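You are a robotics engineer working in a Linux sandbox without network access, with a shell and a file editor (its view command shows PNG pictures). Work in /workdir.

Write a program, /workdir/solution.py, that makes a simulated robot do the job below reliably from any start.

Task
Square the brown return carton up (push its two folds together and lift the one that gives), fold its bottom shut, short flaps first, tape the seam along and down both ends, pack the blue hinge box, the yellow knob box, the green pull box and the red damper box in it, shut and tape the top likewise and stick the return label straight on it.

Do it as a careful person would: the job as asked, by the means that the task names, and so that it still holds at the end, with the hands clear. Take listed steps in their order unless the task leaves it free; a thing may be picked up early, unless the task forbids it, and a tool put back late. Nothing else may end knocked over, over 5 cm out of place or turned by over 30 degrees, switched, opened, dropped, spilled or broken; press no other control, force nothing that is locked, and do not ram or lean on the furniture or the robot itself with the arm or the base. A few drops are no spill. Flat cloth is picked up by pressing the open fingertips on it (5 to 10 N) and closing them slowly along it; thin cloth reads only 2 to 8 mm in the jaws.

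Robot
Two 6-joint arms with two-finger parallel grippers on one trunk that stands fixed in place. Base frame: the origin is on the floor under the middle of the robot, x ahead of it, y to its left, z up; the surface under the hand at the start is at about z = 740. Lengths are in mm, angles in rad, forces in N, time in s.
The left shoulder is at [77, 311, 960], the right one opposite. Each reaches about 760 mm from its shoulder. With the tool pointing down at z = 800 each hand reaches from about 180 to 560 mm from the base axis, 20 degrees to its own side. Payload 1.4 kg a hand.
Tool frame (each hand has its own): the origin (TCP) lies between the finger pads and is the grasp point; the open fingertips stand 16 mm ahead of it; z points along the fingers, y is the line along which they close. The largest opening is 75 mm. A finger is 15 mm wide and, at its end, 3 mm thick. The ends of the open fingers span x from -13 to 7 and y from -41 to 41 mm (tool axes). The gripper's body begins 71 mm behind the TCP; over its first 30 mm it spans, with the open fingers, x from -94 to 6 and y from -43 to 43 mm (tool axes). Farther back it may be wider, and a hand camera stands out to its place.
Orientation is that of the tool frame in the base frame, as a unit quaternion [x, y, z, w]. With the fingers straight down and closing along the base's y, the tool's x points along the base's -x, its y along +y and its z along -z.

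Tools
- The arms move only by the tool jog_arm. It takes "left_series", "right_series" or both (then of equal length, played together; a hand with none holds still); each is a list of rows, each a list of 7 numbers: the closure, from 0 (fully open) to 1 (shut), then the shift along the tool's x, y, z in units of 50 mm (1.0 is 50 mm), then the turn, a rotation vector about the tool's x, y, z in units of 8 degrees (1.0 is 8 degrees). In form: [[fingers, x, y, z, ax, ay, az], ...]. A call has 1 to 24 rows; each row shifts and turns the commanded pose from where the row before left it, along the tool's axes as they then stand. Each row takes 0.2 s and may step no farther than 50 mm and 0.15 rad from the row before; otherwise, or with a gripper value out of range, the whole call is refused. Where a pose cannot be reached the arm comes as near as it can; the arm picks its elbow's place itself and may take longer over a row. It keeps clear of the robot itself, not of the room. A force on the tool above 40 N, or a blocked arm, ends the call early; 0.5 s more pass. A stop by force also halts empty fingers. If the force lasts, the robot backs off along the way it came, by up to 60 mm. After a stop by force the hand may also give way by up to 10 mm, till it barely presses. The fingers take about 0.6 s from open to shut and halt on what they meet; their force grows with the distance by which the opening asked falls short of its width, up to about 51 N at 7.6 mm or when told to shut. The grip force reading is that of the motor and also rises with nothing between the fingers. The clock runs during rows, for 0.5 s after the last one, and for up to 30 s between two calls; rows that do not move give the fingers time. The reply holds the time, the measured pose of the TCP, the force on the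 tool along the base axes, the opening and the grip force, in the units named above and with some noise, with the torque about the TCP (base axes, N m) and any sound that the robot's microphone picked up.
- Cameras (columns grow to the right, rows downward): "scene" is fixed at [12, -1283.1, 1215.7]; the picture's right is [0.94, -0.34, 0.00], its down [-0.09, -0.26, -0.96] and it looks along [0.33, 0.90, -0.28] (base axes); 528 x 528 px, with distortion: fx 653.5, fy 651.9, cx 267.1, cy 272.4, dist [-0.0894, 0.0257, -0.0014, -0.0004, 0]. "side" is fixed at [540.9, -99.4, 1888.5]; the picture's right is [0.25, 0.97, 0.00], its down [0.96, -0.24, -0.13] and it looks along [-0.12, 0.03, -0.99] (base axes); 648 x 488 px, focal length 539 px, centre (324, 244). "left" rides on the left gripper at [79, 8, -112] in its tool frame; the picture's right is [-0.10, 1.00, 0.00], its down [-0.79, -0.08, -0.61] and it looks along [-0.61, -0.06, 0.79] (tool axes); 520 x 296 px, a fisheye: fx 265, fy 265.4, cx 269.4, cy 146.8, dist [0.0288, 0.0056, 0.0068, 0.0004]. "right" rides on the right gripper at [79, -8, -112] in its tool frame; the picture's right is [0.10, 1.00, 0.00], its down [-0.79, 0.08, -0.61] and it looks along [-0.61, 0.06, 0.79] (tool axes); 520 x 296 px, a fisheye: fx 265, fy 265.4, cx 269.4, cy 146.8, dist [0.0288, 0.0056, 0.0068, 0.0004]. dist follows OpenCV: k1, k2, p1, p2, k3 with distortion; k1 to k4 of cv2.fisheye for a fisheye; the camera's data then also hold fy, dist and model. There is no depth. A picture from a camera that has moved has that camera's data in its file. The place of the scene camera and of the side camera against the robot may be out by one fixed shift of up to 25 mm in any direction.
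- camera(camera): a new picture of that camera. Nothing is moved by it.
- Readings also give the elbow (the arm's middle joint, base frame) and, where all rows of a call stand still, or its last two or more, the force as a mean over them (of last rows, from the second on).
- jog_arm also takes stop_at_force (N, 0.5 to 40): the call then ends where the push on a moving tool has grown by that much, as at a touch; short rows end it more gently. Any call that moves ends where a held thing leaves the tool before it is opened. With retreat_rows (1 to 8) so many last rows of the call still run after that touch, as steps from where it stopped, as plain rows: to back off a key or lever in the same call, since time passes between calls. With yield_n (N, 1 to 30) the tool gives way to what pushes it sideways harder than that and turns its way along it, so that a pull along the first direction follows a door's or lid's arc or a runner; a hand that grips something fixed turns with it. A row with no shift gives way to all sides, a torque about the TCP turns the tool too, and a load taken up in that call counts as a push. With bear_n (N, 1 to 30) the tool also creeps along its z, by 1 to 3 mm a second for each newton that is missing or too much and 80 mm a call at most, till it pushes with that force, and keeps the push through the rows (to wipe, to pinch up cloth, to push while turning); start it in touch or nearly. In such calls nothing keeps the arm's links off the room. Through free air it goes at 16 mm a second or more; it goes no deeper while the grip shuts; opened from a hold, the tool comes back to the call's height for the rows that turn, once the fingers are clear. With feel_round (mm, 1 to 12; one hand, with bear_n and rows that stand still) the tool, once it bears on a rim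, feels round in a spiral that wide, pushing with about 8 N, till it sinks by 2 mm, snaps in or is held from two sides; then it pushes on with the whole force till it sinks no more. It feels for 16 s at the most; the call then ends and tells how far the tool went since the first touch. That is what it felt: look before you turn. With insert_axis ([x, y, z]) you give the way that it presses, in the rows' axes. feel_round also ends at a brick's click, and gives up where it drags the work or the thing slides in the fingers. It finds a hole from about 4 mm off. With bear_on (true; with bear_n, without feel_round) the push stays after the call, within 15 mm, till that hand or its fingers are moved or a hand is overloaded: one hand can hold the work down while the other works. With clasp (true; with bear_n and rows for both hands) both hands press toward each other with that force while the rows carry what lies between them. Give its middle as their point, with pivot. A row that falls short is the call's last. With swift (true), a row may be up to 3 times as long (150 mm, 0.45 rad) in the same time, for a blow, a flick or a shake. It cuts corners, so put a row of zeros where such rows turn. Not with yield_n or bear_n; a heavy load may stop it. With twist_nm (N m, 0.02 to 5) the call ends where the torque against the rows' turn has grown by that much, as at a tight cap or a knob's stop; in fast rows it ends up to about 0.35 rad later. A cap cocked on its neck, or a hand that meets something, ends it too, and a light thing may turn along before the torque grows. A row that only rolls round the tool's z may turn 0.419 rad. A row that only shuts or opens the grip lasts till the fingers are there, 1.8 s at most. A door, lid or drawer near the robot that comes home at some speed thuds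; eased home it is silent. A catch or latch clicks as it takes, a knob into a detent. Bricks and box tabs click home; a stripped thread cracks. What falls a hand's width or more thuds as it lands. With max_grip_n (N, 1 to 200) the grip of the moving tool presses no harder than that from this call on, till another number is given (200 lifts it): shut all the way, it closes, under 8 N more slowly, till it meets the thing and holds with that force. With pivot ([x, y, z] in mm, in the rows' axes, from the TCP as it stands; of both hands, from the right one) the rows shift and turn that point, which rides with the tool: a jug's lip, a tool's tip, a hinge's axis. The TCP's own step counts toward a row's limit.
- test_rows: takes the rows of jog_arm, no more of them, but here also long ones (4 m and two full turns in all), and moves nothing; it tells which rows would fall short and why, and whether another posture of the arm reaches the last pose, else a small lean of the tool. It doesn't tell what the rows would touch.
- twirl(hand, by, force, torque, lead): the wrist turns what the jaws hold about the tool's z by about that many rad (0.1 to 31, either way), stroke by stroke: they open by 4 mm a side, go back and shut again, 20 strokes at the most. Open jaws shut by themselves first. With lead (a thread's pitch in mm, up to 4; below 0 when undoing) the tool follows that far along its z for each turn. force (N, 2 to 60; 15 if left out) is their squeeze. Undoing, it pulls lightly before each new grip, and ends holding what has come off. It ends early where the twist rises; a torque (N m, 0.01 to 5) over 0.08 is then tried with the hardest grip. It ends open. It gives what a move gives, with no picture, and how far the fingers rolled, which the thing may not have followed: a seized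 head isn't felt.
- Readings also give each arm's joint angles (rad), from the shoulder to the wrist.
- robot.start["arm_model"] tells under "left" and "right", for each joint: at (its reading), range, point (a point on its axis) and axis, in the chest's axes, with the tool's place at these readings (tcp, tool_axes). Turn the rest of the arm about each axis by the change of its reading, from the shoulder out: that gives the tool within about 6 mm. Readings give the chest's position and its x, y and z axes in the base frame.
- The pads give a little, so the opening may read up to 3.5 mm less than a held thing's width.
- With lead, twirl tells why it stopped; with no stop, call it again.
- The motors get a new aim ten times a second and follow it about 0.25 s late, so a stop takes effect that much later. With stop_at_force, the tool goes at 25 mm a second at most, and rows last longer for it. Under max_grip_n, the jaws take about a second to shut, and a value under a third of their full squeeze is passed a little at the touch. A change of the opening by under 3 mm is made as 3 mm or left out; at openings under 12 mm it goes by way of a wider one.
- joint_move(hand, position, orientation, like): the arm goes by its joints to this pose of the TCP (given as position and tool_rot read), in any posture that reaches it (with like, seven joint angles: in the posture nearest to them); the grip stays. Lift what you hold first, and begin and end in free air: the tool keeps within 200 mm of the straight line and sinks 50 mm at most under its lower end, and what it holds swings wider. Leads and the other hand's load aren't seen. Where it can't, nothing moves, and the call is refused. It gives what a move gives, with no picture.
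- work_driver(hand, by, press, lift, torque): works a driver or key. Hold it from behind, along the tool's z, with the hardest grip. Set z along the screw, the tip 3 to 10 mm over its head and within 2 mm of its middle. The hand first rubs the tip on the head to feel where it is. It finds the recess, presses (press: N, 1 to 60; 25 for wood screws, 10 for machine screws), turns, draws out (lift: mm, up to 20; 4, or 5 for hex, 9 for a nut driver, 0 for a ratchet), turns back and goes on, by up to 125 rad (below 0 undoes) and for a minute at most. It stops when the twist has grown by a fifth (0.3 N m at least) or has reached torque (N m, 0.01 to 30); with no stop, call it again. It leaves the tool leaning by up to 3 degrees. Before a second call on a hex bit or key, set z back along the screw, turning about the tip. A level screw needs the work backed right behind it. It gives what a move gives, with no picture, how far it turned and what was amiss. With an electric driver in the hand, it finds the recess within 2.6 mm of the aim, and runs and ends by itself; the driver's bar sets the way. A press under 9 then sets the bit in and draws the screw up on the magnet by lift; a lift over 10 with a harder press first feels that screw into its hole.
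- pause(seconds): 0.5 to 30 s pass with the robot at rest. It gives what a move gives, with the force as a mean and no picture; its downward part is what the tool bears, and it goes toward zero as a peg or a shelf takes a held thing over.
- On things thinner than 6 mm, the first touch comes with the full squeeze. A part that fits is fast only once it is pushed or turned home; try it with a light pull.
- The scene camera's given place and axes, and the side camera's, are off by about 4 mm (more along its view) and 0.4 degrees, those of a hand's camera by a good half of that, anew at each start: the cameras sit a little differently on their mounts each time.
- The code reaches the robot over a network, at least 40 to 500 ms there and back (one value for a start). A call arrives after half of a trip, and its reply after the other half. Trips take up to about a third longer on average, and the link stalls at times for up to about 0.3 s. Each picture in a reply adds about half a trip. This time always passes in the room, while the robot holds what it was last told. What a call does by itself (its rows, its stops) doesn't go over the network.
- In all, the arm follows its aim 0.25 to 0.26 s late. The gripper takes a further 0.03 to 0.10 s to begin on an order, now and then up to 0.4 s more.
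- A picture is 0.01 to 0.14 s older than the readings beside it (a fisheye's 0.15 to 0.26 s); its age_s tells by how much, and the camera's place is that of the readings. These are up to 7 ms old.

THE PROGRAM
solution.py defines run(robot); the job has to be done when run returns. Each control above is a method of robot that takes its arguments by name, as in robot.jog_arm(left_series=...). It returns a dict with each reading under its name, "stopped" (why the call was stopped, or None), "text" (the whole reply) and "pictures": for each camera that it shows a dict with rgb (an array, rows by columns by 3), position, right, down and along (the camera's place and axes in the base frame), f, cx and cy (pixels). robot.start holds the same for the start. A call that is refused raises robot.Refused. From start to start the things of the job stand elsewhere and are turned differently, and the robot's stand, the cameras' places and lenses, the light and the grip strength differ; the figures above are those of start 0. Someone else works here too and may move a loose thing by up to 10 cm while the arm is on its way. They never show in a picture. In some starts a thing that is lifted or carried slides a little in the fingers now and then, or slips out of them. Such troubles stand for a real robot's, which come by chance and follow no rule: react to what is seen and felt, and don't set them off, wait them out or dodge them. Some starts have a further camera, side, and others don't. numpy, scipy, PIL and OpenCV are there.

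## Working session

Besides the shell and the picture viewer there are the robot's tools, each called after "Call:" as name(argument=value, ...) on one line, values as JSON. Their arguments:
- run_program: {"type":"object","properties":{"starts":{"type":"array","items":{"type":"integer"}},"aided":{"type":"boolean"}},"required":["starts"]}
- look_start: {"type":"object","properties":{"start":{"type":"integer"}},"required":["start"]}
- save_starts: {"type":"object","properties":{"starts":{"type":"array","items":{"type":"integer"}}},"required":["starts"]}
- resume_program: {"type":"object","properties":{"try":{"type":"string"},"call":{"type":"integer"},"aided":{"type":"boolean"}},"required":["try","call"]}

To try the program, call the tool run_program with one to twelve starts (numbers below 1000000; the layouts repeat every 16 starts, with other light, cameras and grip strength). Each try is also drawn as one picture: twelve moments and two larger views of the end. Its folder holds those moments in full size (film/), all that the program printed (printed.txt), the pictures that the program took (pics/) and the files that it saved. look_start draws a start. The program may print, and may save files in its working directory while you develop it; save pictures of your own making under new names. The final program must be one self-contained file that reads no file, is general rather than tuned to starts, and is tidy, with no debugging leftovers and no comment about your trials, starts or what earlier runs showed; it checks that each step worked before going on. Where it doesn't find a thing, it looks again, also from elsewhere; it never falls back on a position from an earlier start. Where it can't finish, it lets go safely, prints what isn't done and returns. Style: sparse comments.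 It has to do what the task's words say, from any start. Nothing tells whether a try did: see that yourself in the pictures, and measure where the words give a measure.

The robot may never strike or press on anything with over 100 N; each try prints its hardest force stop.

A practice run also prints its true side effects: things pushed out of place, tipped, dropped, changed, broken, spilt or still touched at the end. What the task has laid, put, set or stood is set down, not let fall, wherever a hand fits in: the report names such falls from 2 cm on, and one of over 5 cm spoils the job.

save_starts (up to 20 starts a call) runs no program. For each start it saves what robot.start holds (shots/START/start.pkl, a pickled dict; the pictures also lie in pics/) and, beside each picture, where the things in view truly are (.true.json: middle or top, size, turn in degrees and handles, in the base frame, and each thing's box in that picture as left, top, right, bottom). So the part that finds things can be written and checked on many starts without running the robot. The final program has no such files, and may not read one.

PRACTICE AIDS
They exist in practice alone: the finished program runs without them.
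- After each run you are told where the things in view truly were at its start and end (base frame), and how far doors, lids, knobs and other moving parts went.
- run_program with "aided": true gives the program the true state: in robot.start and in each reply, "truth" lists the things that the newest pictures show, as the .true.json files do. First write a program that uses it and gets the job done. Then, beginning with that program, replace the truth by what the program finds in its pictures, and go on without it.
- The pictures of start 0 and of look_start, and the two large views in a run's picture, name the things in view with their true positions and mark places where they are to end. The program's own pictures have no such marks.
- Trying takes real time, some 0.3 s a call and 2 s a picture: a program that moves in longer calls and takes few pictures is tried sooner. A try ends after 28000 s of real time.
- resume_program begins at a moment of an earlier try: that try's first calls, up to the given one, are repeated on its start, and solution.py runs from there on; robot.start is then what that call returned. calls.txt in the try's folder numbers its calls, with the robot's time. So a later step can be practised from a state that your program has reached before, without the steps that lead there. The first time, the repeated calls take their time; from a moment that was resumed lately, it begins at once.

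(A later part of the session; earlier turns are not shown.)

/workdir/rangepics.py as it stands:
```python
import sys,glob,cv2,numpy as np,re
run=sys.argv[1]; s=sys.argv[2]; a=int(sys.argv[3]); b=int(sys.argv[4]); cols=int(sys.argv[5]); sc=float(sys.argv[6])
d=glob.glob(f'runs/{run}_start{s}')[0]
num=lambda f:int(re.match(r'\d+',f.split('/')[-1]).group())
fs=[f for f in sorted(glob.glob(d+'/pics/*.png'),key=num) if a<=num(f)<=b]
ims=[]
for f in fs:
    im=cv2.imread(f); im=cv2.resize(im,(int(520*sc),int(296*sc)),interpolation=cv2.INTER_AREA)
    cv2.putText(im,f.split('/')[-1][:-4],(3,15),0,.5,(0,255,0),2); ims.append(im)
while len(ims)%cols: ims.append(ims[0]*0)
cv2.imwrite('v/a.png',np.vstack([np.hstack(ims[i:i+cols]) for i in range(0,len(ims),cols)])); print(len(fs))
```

```bash
cd /workdir && cat src/g_eyes.py src/m_work.py
```

```text
class Eyes(Rig):
    """Finds the things and keeps track of them."""

    doubted = NONE

    def rest(self, *arms):
        for arm in arms:
            aim = Aim(vec(270, 460 * arm.sign, 980), down(35 * arm.sign, 15))
            if norm(arm.pose.p - aim.point) > 30:
                self.travel(arm, aim)

    def look(self, arm):
        self.wait(.5)
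        return View(arm, self.other(arm), self.call('camera', camera=arm.name)['pictures'][arm.name])

    def outlooks(self, arm, target, near, far, closure, steep=0):
        """Some comfortable aims from which the camera sees target, looking down at least so steeply."""
        aims = (arm.gaze(target, way, down(heading(target - arm.base) + yaw, lean, side))
                for way, yaw, lean, side in self.random.uniform((near, -75, -25, -35), (far, 75, 55, 35), (400, 4)))
        aims = (aim for aim in aims if -aim.R[2] @ unit(aim.at - arm.lens) > sin(steep))
        aims = (aim for aim in aims if self.ease(arm, [aim], closure, partner=None) > 20 and self.freedom(arm, aim) > 0)
        return list(islice(aims, 12))

    def tour(self, arm, aims, closure):
        views = []
        while aims:
            self.travel(arm, aims.pop(np.argmin([norm(arm.joints(aim) - arm.q) for aim in aims])), closure)
            views.append(self.look(arm))
        return views

    def sweep(self, arm, rounds):
        """Views of the arm's side of the table, from postures that differ as much as they can."""
        aims, postures = [], [arm.q]
        for x, y in [*product((330, 520, 720), (-40, 250, 520))] * rounds:
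            options = self.outlooks(arm, vec(x, y * arm.sign, TABLE + 30), 280, 480, 1)
            if options:
                aims.append(max(options, key=lambda aim: norm(arm.joints(aim) - postures, axis=1).min()))
                postures.append(arm.joints(aims[-1]))
        views = self.tour(arm, aims, 1)
        self.rest(arm)
        return views

    def circle(self, arm, target, count, near=260, far=380, steep=0):
        """Views of target from directions that differ as much as they can."""
        options = self.outlooks(arm, target, near, far, 0, steep)
        ways, picked = np.array([aim.R @ unit(aim.at - arm.lens) for aim in options]), []
        for _ in options[:count]:
            picked.append(cdist(ways, np.vstack([ways[picked], ways.mean(0)])).min(1).argmax())
        return self.tour(arm, [options[i] for i in picked], 0)

    def each(self, arms, gather):
        views = []
        for arm in arms:
            if len(arms) > 1:
                self.rest(self.other(arm))
            views += gather(arm)
        return views

    def inside_table(self, points):
        return -distance(points * (1, 1, 0), self.table.block((-340, -600, -2000), (340, 600, 2000)))

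    def blocks(self, *skip):
        return [block for name, blocks in self.room.items() if name not in ('table', 'robot', *skip) for block in blocks]

    def enter(self, name, spot):
        self.places[name] = spot
        if name in BOXES:
            corners = [(-BOXES[name] / 2, BOXES[name] / 2)]
        else:
            corners = {'carton': [((-112, -128, 0), (262, 128, 12))], 'feeder': [((-60, -84, 0), (60, 58, 77))],
                       'gun': [((-153, -29, -29), (-15, -5, 20)), ((-18, -46, -29), (92, 63, 29)),
                               ((92, -62, -29), (153, 0, 29))]}[name]
        self.room[name] = [spot.block(*pair) for pair in corners]

    def showing(self, views, name, middle):
        """The best views of the thing's middle, with what stands in front of it masked."""
        def shows(view):
            foot = view.eye.p * (1, 1, 0) + middle * Z
            view.hide([b for b in self.blocks(name, 'unseen', 'work') if distance(foot, b) < norm(foot - middle) - 30])
            return view.sees(middle)

        views = sorted(views, key=lambda view: norm(view.eye.p - middle) ** 2 / max((view.eye.p - middle)[2], 1))
        return list(islice(filter(shows, views), 12)) or views

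    def refine(self, views, name, starts, rise=1, look=None):
        """The thing's place near one of the starts, and how well it fits."""
        look = look or LOOKS[name]

        def spot(x, lift=1):
            return Place(vec(x[0], x[1], TABLE + look.z + lift * x[3]), turn(Z, x[2]) @ look.R)

        def best(starts):
            return fit(views, lambda x: spot(x)(look.plates), [(*start, 0) for start in starts], (15, 15, 10, rise), look.contrast)

        views = self.showing(views, name, vec(*starts[0][:2], TABLE + 20))
        x, quality = best(starts)
        if name == 'carton' and self.slots(views, spot(x), 110) > self.slots(views, spot(x), 40) + .1:
            x, quality = best([(*spot(x)(150, 0, 0)[:2], x[2] + 180)])
        return spot(x, rise > 1), quality

    @staticmethod
    def slots(views, flat, x):
        """How dark a line runs there between the flaps; only this tells the flat carton from itself turned about."""
        points = flat(np.stack(np.meshgrid(x + np.r_[-24, -14:15:2, 24], np.r_[-115:-55:10, 65:125:10], 9), -1)[:, :, 0])
        depths = [0]
        for view in views:
            tone, seen = view.sample(view.tone, view.project(points))
            light = tone[seen.all(1), :, 0]
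            depths += list(light[:, [0, -1]].min(1) - light.min(1))
        return np.percentile(depths, 70)

    def search(self, views, name, rise=1, odds=lambda points: 1, look=None):
        """Tries the likeliest places on the table's map, and more of them while none fits well."""
        look, found = look or LOOKS[name], []
        for view in views:
            view.hide(self.blocks(name, 'unseen', 'work') + self.room['robot'][:1])
        overhang = 150 if name == 'gun' else 20
        chart = mosaic(views, look.level, look.likeness) * (self.inside_table(GRID) > -overhang) * odds(GRID)
        for starts, score in islice(spotted(chart, look.stamp @ look.R.T, look.yaws), 10):
            spot, quality = self.refine(views, name, starts[:look.tries], rise, look)
            found.append((spot, quality * odds(spot.p) * (self.inside_table(spot.p) > 8 - overhang / 7), score))
            if len(found) > 2 and max(f[1] for f in found) > .45:
                break
        return max(found, key=lambda f: f[1] * f[2] ** .5)[:2]

    def judge(self, views, name, stray):
        """The thing's place, given that it has hardly strayed farther than that. A gun may lie upside down or stand on edge."""
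        def odds(points):
            return 1 / (1 + (norm((points - old.p)[..., :2], axis=-1) / stray) ** 4)

        whiten(views)
        old = self.places[name]
        found = [self.search(views, name, odds=odds), self.refine(views, name, [(*old.p[:2], old.yaw)])]
        if name == 'gun' and max(quality for _, quality in found) < .5:
            for look in (UPTURNED, *ON_EDGE):
                spot, quality = self.search(views, name, odds=odds, look=look)
                found.append((spot, 1.3 * quality))  # its side plate hides part of the outline
            self.note('lies', [round(q, 2) for _, q in found])
        return max(found, key=lambda option: option[1])

    def find(self, name, *arms):
        """Looks at the thing from near by, and from farther round if it does not show."""
        look = LOOKS[name]
        middle = self.places[name]((look.plates.min((0, 1)) + look.plates.max((0, 1))) / 2)
        for stray, gather in ((220, lambda arm: self.circle(arm, middle, 4 // len(arms))),
                              (300, lambda arm: self.circle(arm, middle, 5, 380, 480)), (900, lambda arm: self.sweep(arm, 1))):
            self.views = self.each(arms, gather)
            spot, quality = self.judge(self.views, name, stray) if self.views else (None, 0)
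            self.report(name, self.views, spot, quality)
            if quality > .4:
                break
        self.room.pop('unseen', None)
        if quality <= .4:
            raise Trouble(f'the {name} is not to be seen')
        self.enter(name, spot)
        return spot

    def check_stayed(self, name, *arms):
        """Checks in the hands' present pictures that the thing lies where it was found."""
        old, views = self.places[name], [self.look(arm) for arm in arms]
        spot, quality = self.refine(views, name, [(*old.p[:2], old.yaw)])
        self.report(name + ' hover', views, spot, quality)
        if quality > .4 and norm(spot.p - old.p) < 10:
            return spot
        if self.doubts(old):
            raise Miss(f'the {name} has moved')
        return old

    def doubts(self, spot):
        """A place that is in doubt is trusted once the thing has been found there a second time."""
        first, self.doubted = norm(spot.p - self.doubted) > 6, spot.p
        return first

    def handle(self, arm, name, work):
        """Does the work, and begins it anew whenever the thing is missed or slips away."""
        for _ in range(6):
            try:
                return work()
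            except Miss as miss:
                self.note('MISS', miss)
                if name not in self.room:
                    old, under = self.places[name], arm.pose(arm.centre)[:2]
                    self.enter(name, Place(vec(*under, old.p[2]), old.R))
                    if name == 'gun':
                        self.room['unseen'] = [place(*under, TABLE).block((-160, -160, 0), (160, 160, 140))]
                arm.hold()
                self.grip(arm, 0)
                lifted = arm.aim.push(NONE).by(max(TABLE + 110 - arm.aim.point[2], 0) * Z)
                self.go(arm, choose([arm.tipped(lifted, a) for a in (0, 10, 20)], arm.reach, 18, -np.inf, 'to draw back'), step=20)
        raise Trouble(f'the {name} cannot be kept in the hand')

    def find_card(self, points):
        """The instruction card is the plane that most of the high points lie in."""
        points = points[(points[:, 2] > TABLE + 85) & (self.inside_table(points) > -60)]
        for width in (60, 25, 12, 8):
            middle = np.median(points, 0)
            normal = np.linalg.eigh(np.cov(points.T))[1][:, 0]
            points = points[np.abs((points - middle) @ normal) < width]
        card = Place(middle, frame(normal * np.sign(normal[0]), Z))
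        low, high = np.percentile(card.local(points), (.5, 99.5), axis=0)
        self.room['card'] = [card.block((low[0] - 130, low[1] - 40, -3), (high[0] + 25, high[1] + 40, 150))]

    def survey(self):
        """Calibrates the arms and finds everything on the table."""
        floor = place(0, 0, TABLE)
        self.room = {'robot': self.room['robot'], 'table': self.room['table'],
                     'unseen': [floor.block((160, -900, 0), (1200, 900, 110)), floor.block((560, -900, 0), (1200, 900, 320))]}
        self.rest(self.right, self.left)
        views = self.sweep(self.left, 2) + self.sweep(self.right, 2)
        self.take_stock(views)
        self.dump("survey", views)

    def take_stock(self, views):
        points = calibrate(self.arms, views)
        whiten(views)
        wood = mosaic(views, 0, like(NONE, (30, 150, 150)))
        x, y, yaw = next(spotted(wood, plate((-340, -600, 0), 680 * X, 1200 * Y)[None], range(-15, 16)))[0][0]
        self.table, self.places, self.qualities = place(x, y, 0, yaw), {}, []
        low = np.mean([TABLE + LOOKS[name].z - self.search(views, name, 6)[0].p[2] for name in ('gun', 'carton')])
        self.level(views, place(0, 0, low))
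        self.find_card(points + low * Z)
        for name in LOOKS:
            spot, quality = self.search(views, name, 3)
            self.qualities.append(quality)
            if quality < .35:
                raise Trouble(f'the {name} is not to be seen')
            self.enter(name, spot)
        feet = np.array([spot.p - LOOKS[name].z * Z for name, spot in self.places.items()])
        middle = feet.mean(0)
        slope = np.linalg.lstsq(np.vstack([(feet - middle)[:, :2], 100 * np.eye(2)]), np.r_[(feet - middle)[:, 2], 0, 0], rcond=None)[0]
        R = spin(vec(-slope[1], slope[0], 0))
        self.level(views, Place(vec(*middle[:2], TABLE) - R @ middle, R))
        for name, spot in self.places.items():
            self.enter(name, self.refine(views, name, [(*spot.p[:2], spot.yaw)])[0])
        del self.room['unseen']

    def level(self, views, change):
        for view in views:
            view.eye = Place(change(view.eye.p), change.R @ view.eye.R)
        for arm in self.arms:
            arm.tune(np.r_[arm.faults[:16], rotvec(change.R @ arm.seat.R)[:2], change(arm.seat.p) - arm.base])
            arm.aim, arm.aim_q = Aim(*arm.pose), arm.q

    def carton_lies(self, lying, length, shear=0):
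        self.carton = lying
        x, y = (length + FLAP) / 2, HALF_L + HALF_W * abs(sin(shear))
        self.room['carton'] = [lying.block((-x, -y, 0), (x, y, 2 * HALF_W * cos(shear)))]

    def carton_stands(self, spot, height, flaps):
        self.carton = spot
        self.room['carton'] = [spot.block((-HALF_W, -HALF_L, 0), (HALF_W, HALF_L, height + flaps))]

    def fit_shell(self, views, stance):
        """The squared carton's x, y, yaw, shear and flap angles, and how well they fit."""
        old, (height, lying, shorts, longs, shears) = self.carton, stance
        views = self.showing(views, 'carton', old(0, 0, 80 if lying else height - 40))
        likely = (longs[0], shorts[0]) * 2

        def best(starts):
            return fit(views, lambda x: shell(x, height, lying), starts, (30, 30, 9, 4, 8, 8, 8, 8), ON_WOOD,
                       lambda x: np.abs(x[4:] - likely).sum() / 7000, creases=.6)

        for yaws in ((0,), (0, -18, 18, -36, 36)):
            x = best([(*old(x, y, 0)[:2], old.yaw + yaw, shear, *likely)
                      for x, y, yaw, shear in product(range(-100, 101, 50), range(-100, 101, 50), yaws, shears)])[0]
            x, quality = best([(*x[:4], *angles) for angles in product(longs, shorts, repeat=2)])
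            if quality > .58:
                break
        return x, quality

    def find_carton(self, *stances):
        """Looks at the squared carton from both sides and takes the stance that fits best."""
        middle = self.carton(0, 0, 80 if stances[0].lying else stances[0].height - 40)
        for count, near, steep, enough in ((3, 370, 40, .52), (4, 400, 30, .48), (5, 320, 20, .44)):
            self.views = self.each(self.arms, lambda arm: self.circle(arm, middle, count, near, near + 110, steep))
            x, quality, stance = max(((*self.fit_shell(self.views, s), s) for s in stances), key=lambda found: found[1])
            self.report_shell(self.views, x, quality, *stance[:4])
            if quality > enough:
                break
        else:
            raise Trouble('the carton is not to be seen')
        self.stance, self.shear, self.longs, self.shorts = stance, x[3], x[4::2], x[5::2]
        if stance.lying:
            self.carton_lies(place(x[0], x[1], TABLE, x[2]), stance.height, x[3])
        else:
            self.carton_stands(place(x[0], x[1], TABLE, x[2]), stance.height, FLAP * cos(x[4:].min()) + 4)

    def rim(self, height):
        return Place(self.carton(0, 0, height), self.carton.R)

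    def tape_shown(self, height):
        """The share of the seam and of either end on which the last views show tape."""
        top, shares = self.rim(height + CARD), []
        for normal, start, end in ((Z, -105 * Y, 105 * Y), *[(s * Y, vec(0, s * HALF_L, -10), vec(0, s * HALF_L, -36)) for s in (-1, 1)]):
            points = top(np.linspace(start, end, 20)[:, None] + np.outer((-58, -8, 8, 58), X))
            shown, covered = np.zeros((2, len(points)), bool)
            for view in self.views:
                tone, seen = view.sample(view.tone, view.project(points))
                orange, seen = tone @ (0, 1, 1), seen.all(1) & (unit(view.eye.p - points[:, 0]) @ top.R @ normal > .25)
                shown |= seen
                covered |= seen & (orange[:, 1:3].min(1) - orange[:, ::3].mean(1) > .14)
            shares.append((covered | ~shown).mean())
        self.note('tape', I(100 * vec(*shares)))
        return min(shares)

    def check_under(self, view, block):
        """Checks in a view from above, with block masked, that the open carton stands where it was found."""
        old, angles = self.carton, np.c_[self.longs, self.shorts].ravel()
        view.hide([block])
        x, quality = fit([view], lambda x: shell(np.r_[x, self.shear, angles], BASE, False),
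                         [(*old(0, y, 0)[:2], old.yaw) for y in (0, -50, 50)], (30, 30, 9), ON_WOOD, creases=.6)
        off = np.r_[old.local(vec(*x[:2], TABLE))[:2], x[2] - old.yaw]
        self.note('under', I(off), round(quality, 2))
        if (quality < .3 or (np.abs(off) > (8, 32, 4)).any()) and self.doubts(old):
            raise Trouble('the carton has moved')

    def box_inside(self, name, view):
        """Whether the box's colour shows in the carton; the brightest spots there count as white."""
        tone, seen = view.sample(view.tone, view.project(self.carton(np.stack(np.mgrid[-68:69, -104:105, 50:51], -1)[:, :, 0])))
        tone = tone[seen]
        area = LOOKS[name].likeness(tone - tone[tone[:, 0] >= np.percentile(tone[:, 0], 96)].mean(0)).sum()
        self.note('inside', name, round(area))
        return area > 230

    def box_slide(self, name, held, view):
        """How far the box has slid lengthwise from held, its place in the hand, as its white face shows."""
        size, hand, view.free = BOXES[name], view.arm.pose, np.ones_like(view.free)
        face = plate(size * (-.44, -.44, .5), .88 * size * X, .88 * size * Y)[None]
        x, quality = fit([view], lambda x: hand(held(Place(vec(x[0], x[3], x[1]), turn(Y, x[2]))(face))),
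                         [(x, 0, 0, 0) for x in np.linspace(-.5, .5, 7) * size[0]], (12, 8, 12, 2), -LOOKS[name].contrast / 2)
        self.report_slide(name, held, view, x, quality)
        return x[0] if quality > .35 else 0

    def find_label(self, views, spot, droop=0):
        """The label's place near spot, or None."""
        def label(x):
            return Place(vec(x[0], x[1], x[3]), turn(Z, x[2]) @ turn(X, -x[4]) @ turn(Y, x[5]))

        for view in views:
            view.hide([])
        starts = [(*spot.p[:2], spot.yaw + yaw, spot.p[2], droop, 0) for yaw in (0, -15, 15)]
        spread = 20, 20, 9, *((6, 6, 3) if droop else (1.5, .5, .5))
        x, quality = fit(views, lambda x: label(x)(LABEL_WHITE), starts, spread, vec(2, -1, -2))
        self.report_label(views, x, quality)
        return label(x) if quality > .4 else None

    # the whole job

    def steps(self):
        """Each step's name, its work and, unless the work checks itself, a test of the result."""
        def closing(end, height):
            return [(f'fold the {end} short flaps', lambda: self.fold_short(height), lambda: self.shorts.min() > 35),
                    (f'fold the {end} long flaps', lambda: self.fold_long(height), lambda: self.longs.min() > 45),
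                    (f'tape the {end}', lambda: self.tape(height),
                     lambda: self.stance == Stance(height, *SHUT) and self.tape_shown(height) > .75)]

        return [('find the things', self.survey),
                ('lay the tape gun ready', self.park_gun),
                ('square the carton', lambda: self.handle(self.left, 'carton', self.square), lambda: self.stance and abs(self.shear) < 15),
                ('stand it bottom up', self.stand_bottom_up, lambda: not self.stance.lying),
                *closing('bottom', LEGS),
                ('lay the boxes ready', lambda: self.make_room(PACK_SPOT.block((-100, -130, 0), (100, 170, 1)), True)),
                ('tip the carton over', self.tip_over, lambda: self.stance.lying),
                ('stand it on its bottom', lambda: self.stand_up(BASE, PACK_SPOT), lambda: not self.stance.lying),
                *[(f'pack the {name} box', partial(self.pack, name)) for name in SLOTS],
                *closing('top', BASE),
                ('slide the carton aside', self.last_stand),
                ('put the tape gun back', self.return_gun, self.gun_is_back),
                ('stick the label on', self.stick_label),
                ('take the hands away', lambda: self.rest(*self.arms))]

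    def let_go(self):
        """Sets down what the hands hold and draws them clear."""
        for arm in self.arms:
            with suppress(Trouble):
                if arm.adrift:
                    arm.rebase()
                    self.resync(arm)
                if not arm.weight or arm.opening < 3:
                    arm.hold()
                    self.grip(arm, min(arm.closure, max(1 - (arm.opening + 15) / OPENING, 0)))
                ways = [arm.aim.push(NONE).back(back).by(up * Z) for back, up in ((50, 15), (25, 45), (0, 70))]
                self.go(arm, choose(ways, lambda aim: self.ease(arm, [aim], None, ['carton'], None), 10, -20, 'to draw back'), step=12)
        if self.right.weight:
            with suppress(Trouble):
                self.travel(self.left, ALOFT)
        for arm in self.arms:
            with suppress(Trouble):
                if arm.weight:
                    self.put_back()
        for arm in self.arms[::-1]:
            with suppress(Trouble):
                self.rest(arm)

    def attempt(self, work, done=None):
        for _ in range(4):
            reason = 'the result does not hold'
            try:
                work()
                if done is None:
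                    return
            except (Trouble, ValueError, IndexError) as trouble:
                self.note('TROUBLE', trouble, [f.name for f in __import__('traceback').extract_tb(trouble.__traceback__)][1:7])
                reason = trouble
                self.let_go()
                if self.stance:
                    self.find_carton(self.stance)
            if done and done():
                return
            self.note('AGAIN', reason)
        raise Trouble(reason)

    def work(self):
        steps = self.steps()
        for i, (_, *step) in enumerate(steps):
            try:
                self.attempt(*step)
            except Exception as trouble:
                print(f'Stopped: {trouble}. Not done: {", ".join(step[0] for step in steps[i:])}.')
                self.stance = None
                with suppress(Trouble):
                    if self.gun_home and norm(self.places['gun'].p - self.gun_home.p) > 20:
                        self.attempt(self.return_gun)
                self.let_go()
                return
        print('The carton is packed, taped and labelled.')


def run(robot):
    Job(robot).work()
```

```bash
cd /workdir && python3 rangepics.py 143 161 533 550 3 1 && cp v/a.png v/b.png && python3 rangepics.py 143 161 733 749 3 1 && cp v/a.png v/c.png && python3 rangepics.py 143 161 990 1006 3 1
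```

```text
6
6
6
```

View /workdir/v/b.png

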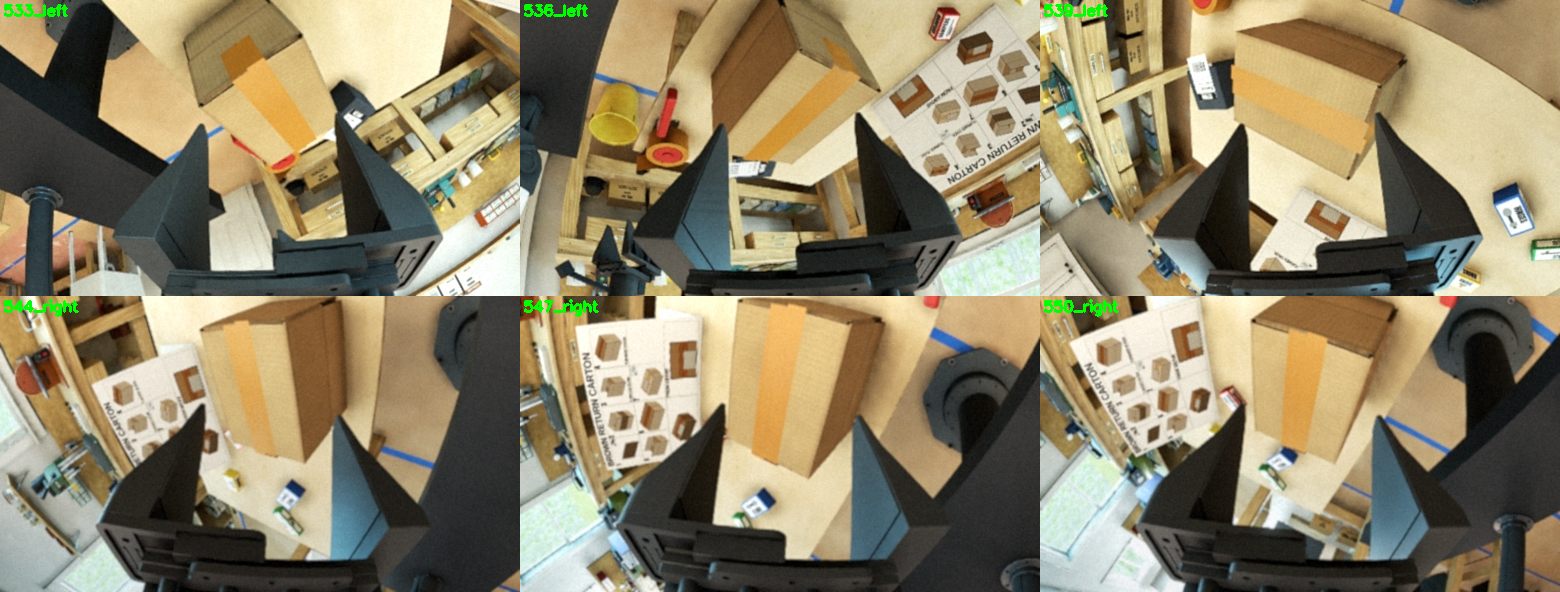

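View /workdir/v/a.png

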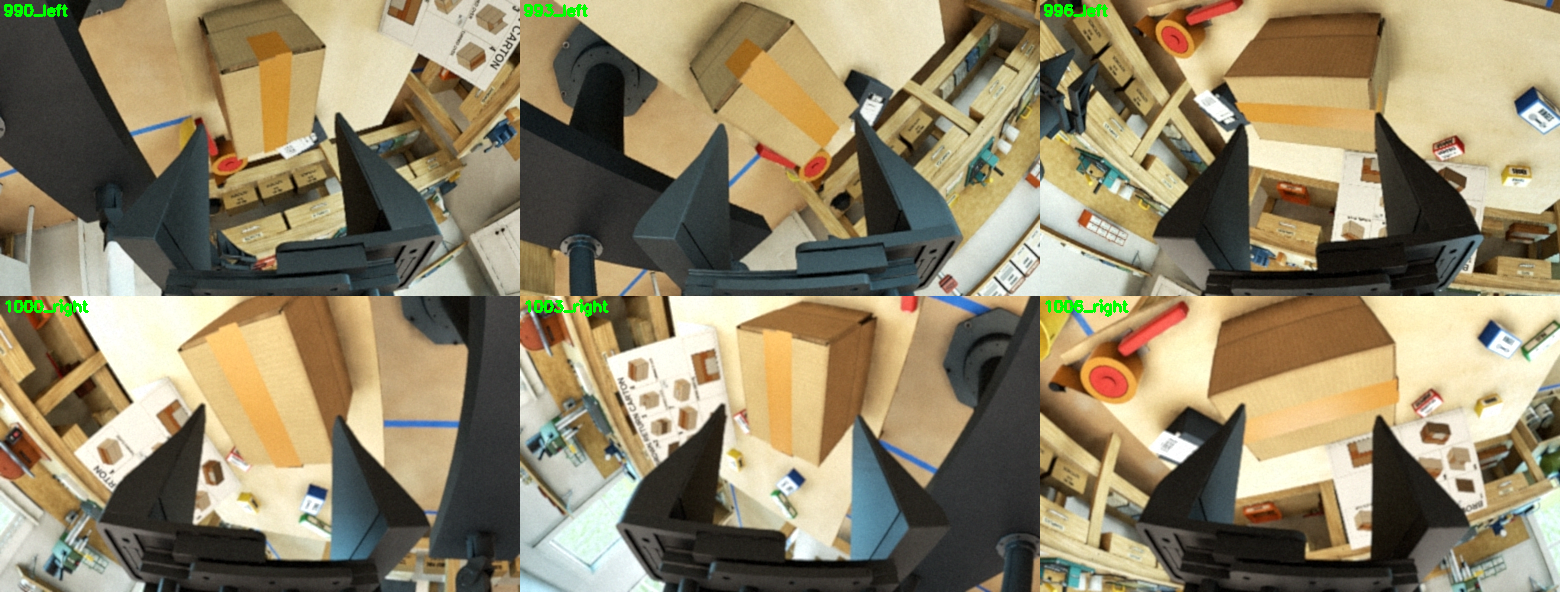

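```bash
cd /workdir && python3 - <<'E'
import cv2,numpy as np
d='runs/143_start161/pics/'
names=['544_right','547_right','550_right','743_right','746_right','749_right','872_right','875_right','878_right','1000_right','1003_right','1006_right']
ims=[]
for n in names:
    im=cv2.imread(d+n+'.png')[0:170,130:430]; im=cv2.resize(im,None,fx=1.7,fy=1.7,interpolation=cv2.INTER_CUBIC)
    cv2.putText(im,n,(3,15),0,.5,(0,255,0),2); ims.append(im)
cv2.imwrite('v/a.png',np.vstack([np.hstack(ims[i:i+3]) for i in range(0,12,3)]))
E
cat src/d_sight.py | head -120
```

```text
# ---------------------------------------------------------------- the hand cameras

TONES = vec([1 / 3, 1, 0], [1 / 3, -1, 1], [1 / 3, 0, -1])
FINGER = vec((9, -3, 20), (9, 6, 20), (-12, -3, 20), (9, -3, -75), (9, 29, -55), (9, 27, -78), (-45, -3, -40), (-45, 27, -60))
RACK = vec(*product((-25, 14), (-42, 0, 42), (-72, -105)))


class View:
    """A hand camera's picture; the arm's calibration tells where it was taken from."""

    def __init__(self, arm, other, picture):
        self.arm, self.rgb, self.cast = arm, picture['rgb'], NONE
        self.focal, self.centre = vec(picture['f'], picture['fy']), vec(picture['cx'], picture['cy'])
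        angles = np.linspace(0, 1.4, 300)
        self.fisheye = angles, angles * (1 + angles[:, None] ** vec(2, 4, 6, 8) @ picture['dist'])
        axes = Rotation.from_matrix(np.c_[picture['right'], picture['down'], picture['along']]).as_matrix()
        self.mount = Place(arm.told.local(picture['position']), arm.told.R.T @ axes)
        chain, tool = arm.chain(arm.q), arm.pose
        self.q, self.slack = arm.q - arm.offset, (tool.p - chain.p, chain.R.T @ tool.R)
        self.locate()
        self.free = self.past_arms = np.ones(self.rgb.shape[:2], np.uint8)
        for body in (arm, other):
            balls = zip(*body.body(body.q, 1 - body.opening / OPENING))
            for ball, radius in (pair for i, pair in enumerate(balls) if body is other or i not in FINGERS):
                way = norm(ball - self.eye.p)
                if way > radius + 8 and self.eye.local(ball)[2] > .2 * way:
                    cv2.circle(self.free, self.project(ball).astype(int).tolist(),
                               int(1.1 * self.focal[0] * np.arcsin(radius / way)), 0, -1)
        for part in (RACK, *[(FINGER + arm.opening / 2 * Y) * (1, side, 1) for side in (-1, 1)]):
            cv2.fillConvexPoly(self.free, cv2.convexHull(self.project(tool(part)).astype(np.int32)), 0)

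    def locate(self):
        p, R = self.arm.chain(self.q + self.arm.offset)[:2]
        tool = Place(p + self.slack[0], R @ self.slack[1])
        self.eye = Place(tool(self.mount.p + self.arm.mount[:3]), tool.R @ spin(self.arm.mount[3:]) @ self.mount.R)

    def hide(self, blocks):
        self.free = self.past_arms.copy()
        for middle, half in blocks:
            points = middle(RIMS @ solid(-half, half)).reshape(-1, 3)
            points = points[unit(self.eye.local(points))[:, 2] > .2]
            if len(points):
                cv2.fillConvexPoly(self.free, cv2.convexHull(self.project(points).astype(np.int32)), 0)

    @cached_property
    def tone(self):
        """Logarithms of brightness, red over green and green over blue."""
        return (np.log(cv2.GaussianBlur(self.rgb + np.float32(12), (0, 0), .6)) @ TONES).astype(np.float32)

    def sample(self, image, pixels):
        """The image's values at the pixels, and whether these are in plain view."""
        pixels = pixels.astype(np.float32)
        return cv2.remap(image, pixels, None, cv2.INTER_LINEAR), cv2.remap(self.free, pixels, None, cv2.INTER_NEAREST) > 0

    def sees(self, point):
        return self.sample(self.free, self.project(point)[None, None])[1].item()

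    def bent(self):
        angles, radii = self.fisheye
        return angles, radii * (1 + self.arm.optics[0] + self.arm.optics[1] * angles ** 2)

    def project(self, points):
        d = self.eye.local(points)
        radius = np.interp(np.arctan2(norm(d[..., :2], axis=-1), d[..., 2]), *self.bent())
        return unit(d[..., :2]) * radius[..., None] * self.focal + self.centre + self.arm.optics[2:]

    def rays(self, pixels):
        u = (pixels - self.centre - self.arm.optics[2:]) / self.focal
        angle = np.interp(norm(u, axis=-1), *self.bent()[::-1])[..., None]
        return np.concatenate([unit(u) * np.sin(angle), np.cos(angle)], -1) @ self.eye.R.T


def match(views):
    """Features of all views in one list, and pairs of them that look alike."""
    sift, pixels, looks, pairs = cv2.SIFT_create(900, contrastThreshold=.02, enable_precise_upscale=True), [], [], []
    for view in views:
        keys, d = sift.detectAndCompute(cv2.cvtColor(view.rgb, cv2.COLOR_RGB2GRAY), view.free)
        pixels.append(np.reshape([key.pt for key in keys], (-1, 2)))
        looks.append(np.sqrt(d / d.sum(1, keepdims=True)) if len(keys) > 8 else None)
    first = np.cumsum([0] + [len(p) for p in pixels])
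    for i, j in combinations([i for i, d in enumerate(looks) if d is not None], 2):
        unlike = 1 - looks[i] @ looks[j].T
        best, rows = np.argpartition(unlike, 1, axis=1)[:, :2], np.arange(len(unlike))
        good = (unlike[rows, best[:, 0]] < .6 * unlike[rows, best[:, 1]]) & (unlike.argmin(0)[best[:, 0]] == rows)
        if good.sum() >= 8:
            pairs += list(np.c_[first[i] + rows[good], first[j] + best[good, 0]])
    return pixels, np.reshape(pairs, (-1, 2))


FAULTS = np.r_[rad([.7, .35, .3, 3, 2, 2.2]), [2.2] * 3, [.004] * 3, .005, .005, 2, 2, .0035, .0035, 10, 6, 6]
JITTER = rad(vec(.12, .05, .05, .06, .08, .05))


def calibrate(arms, views):
    """Finds the faults of joints, cameras and shoulders for which the views agree; gives the points they agree on."""
    pixels, pairs = match(views)
    owner, size = np.repeat(np.arange(len(views)), [len(p) for p in pixels]), len(FAULTS)
    share = np.c_[np.kron([[view.arm is arm for arm in arms] for view in views], np.diag(FAULTS)),
                  np.kron(np.eye(len(views)), np.eye(size, 6) * JITTER)]
    columns = (owner[pairs][..., None] * size + np.arange(size)).ravel()

    def lines(faults):
        found = []
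        for view, own, spots in zip(views, faults.reshape(-1, size), pixels):
            view.arm.tune(own)
            view.locate()
            found.append(np.stack(np.broadcast_arrays(view.eye.p, view.rays(spots))))
        return np.hstack(found)[:, pairs.T].swapaxes(0, 1)

    def error(a, b):
        across = np.cross(a[0] - b[0], a[1])
        return 265 * (across * b[1]).sum(1) / np.hypot(norm(across, axis=1), norm(np.cross(a[0] - b[0], b[1]), axis=1))

    x = np.zeros(share.shape[1])
    for scale in (25, 15, 8, 4, 2, 1, .7, .7):
        a, b = lines(share @ x)
        e = error(a, b)
        moved = [lines(share @ x + np.tile(d, len(views))) for d in np.diag(FAULTS) / 1000]
```

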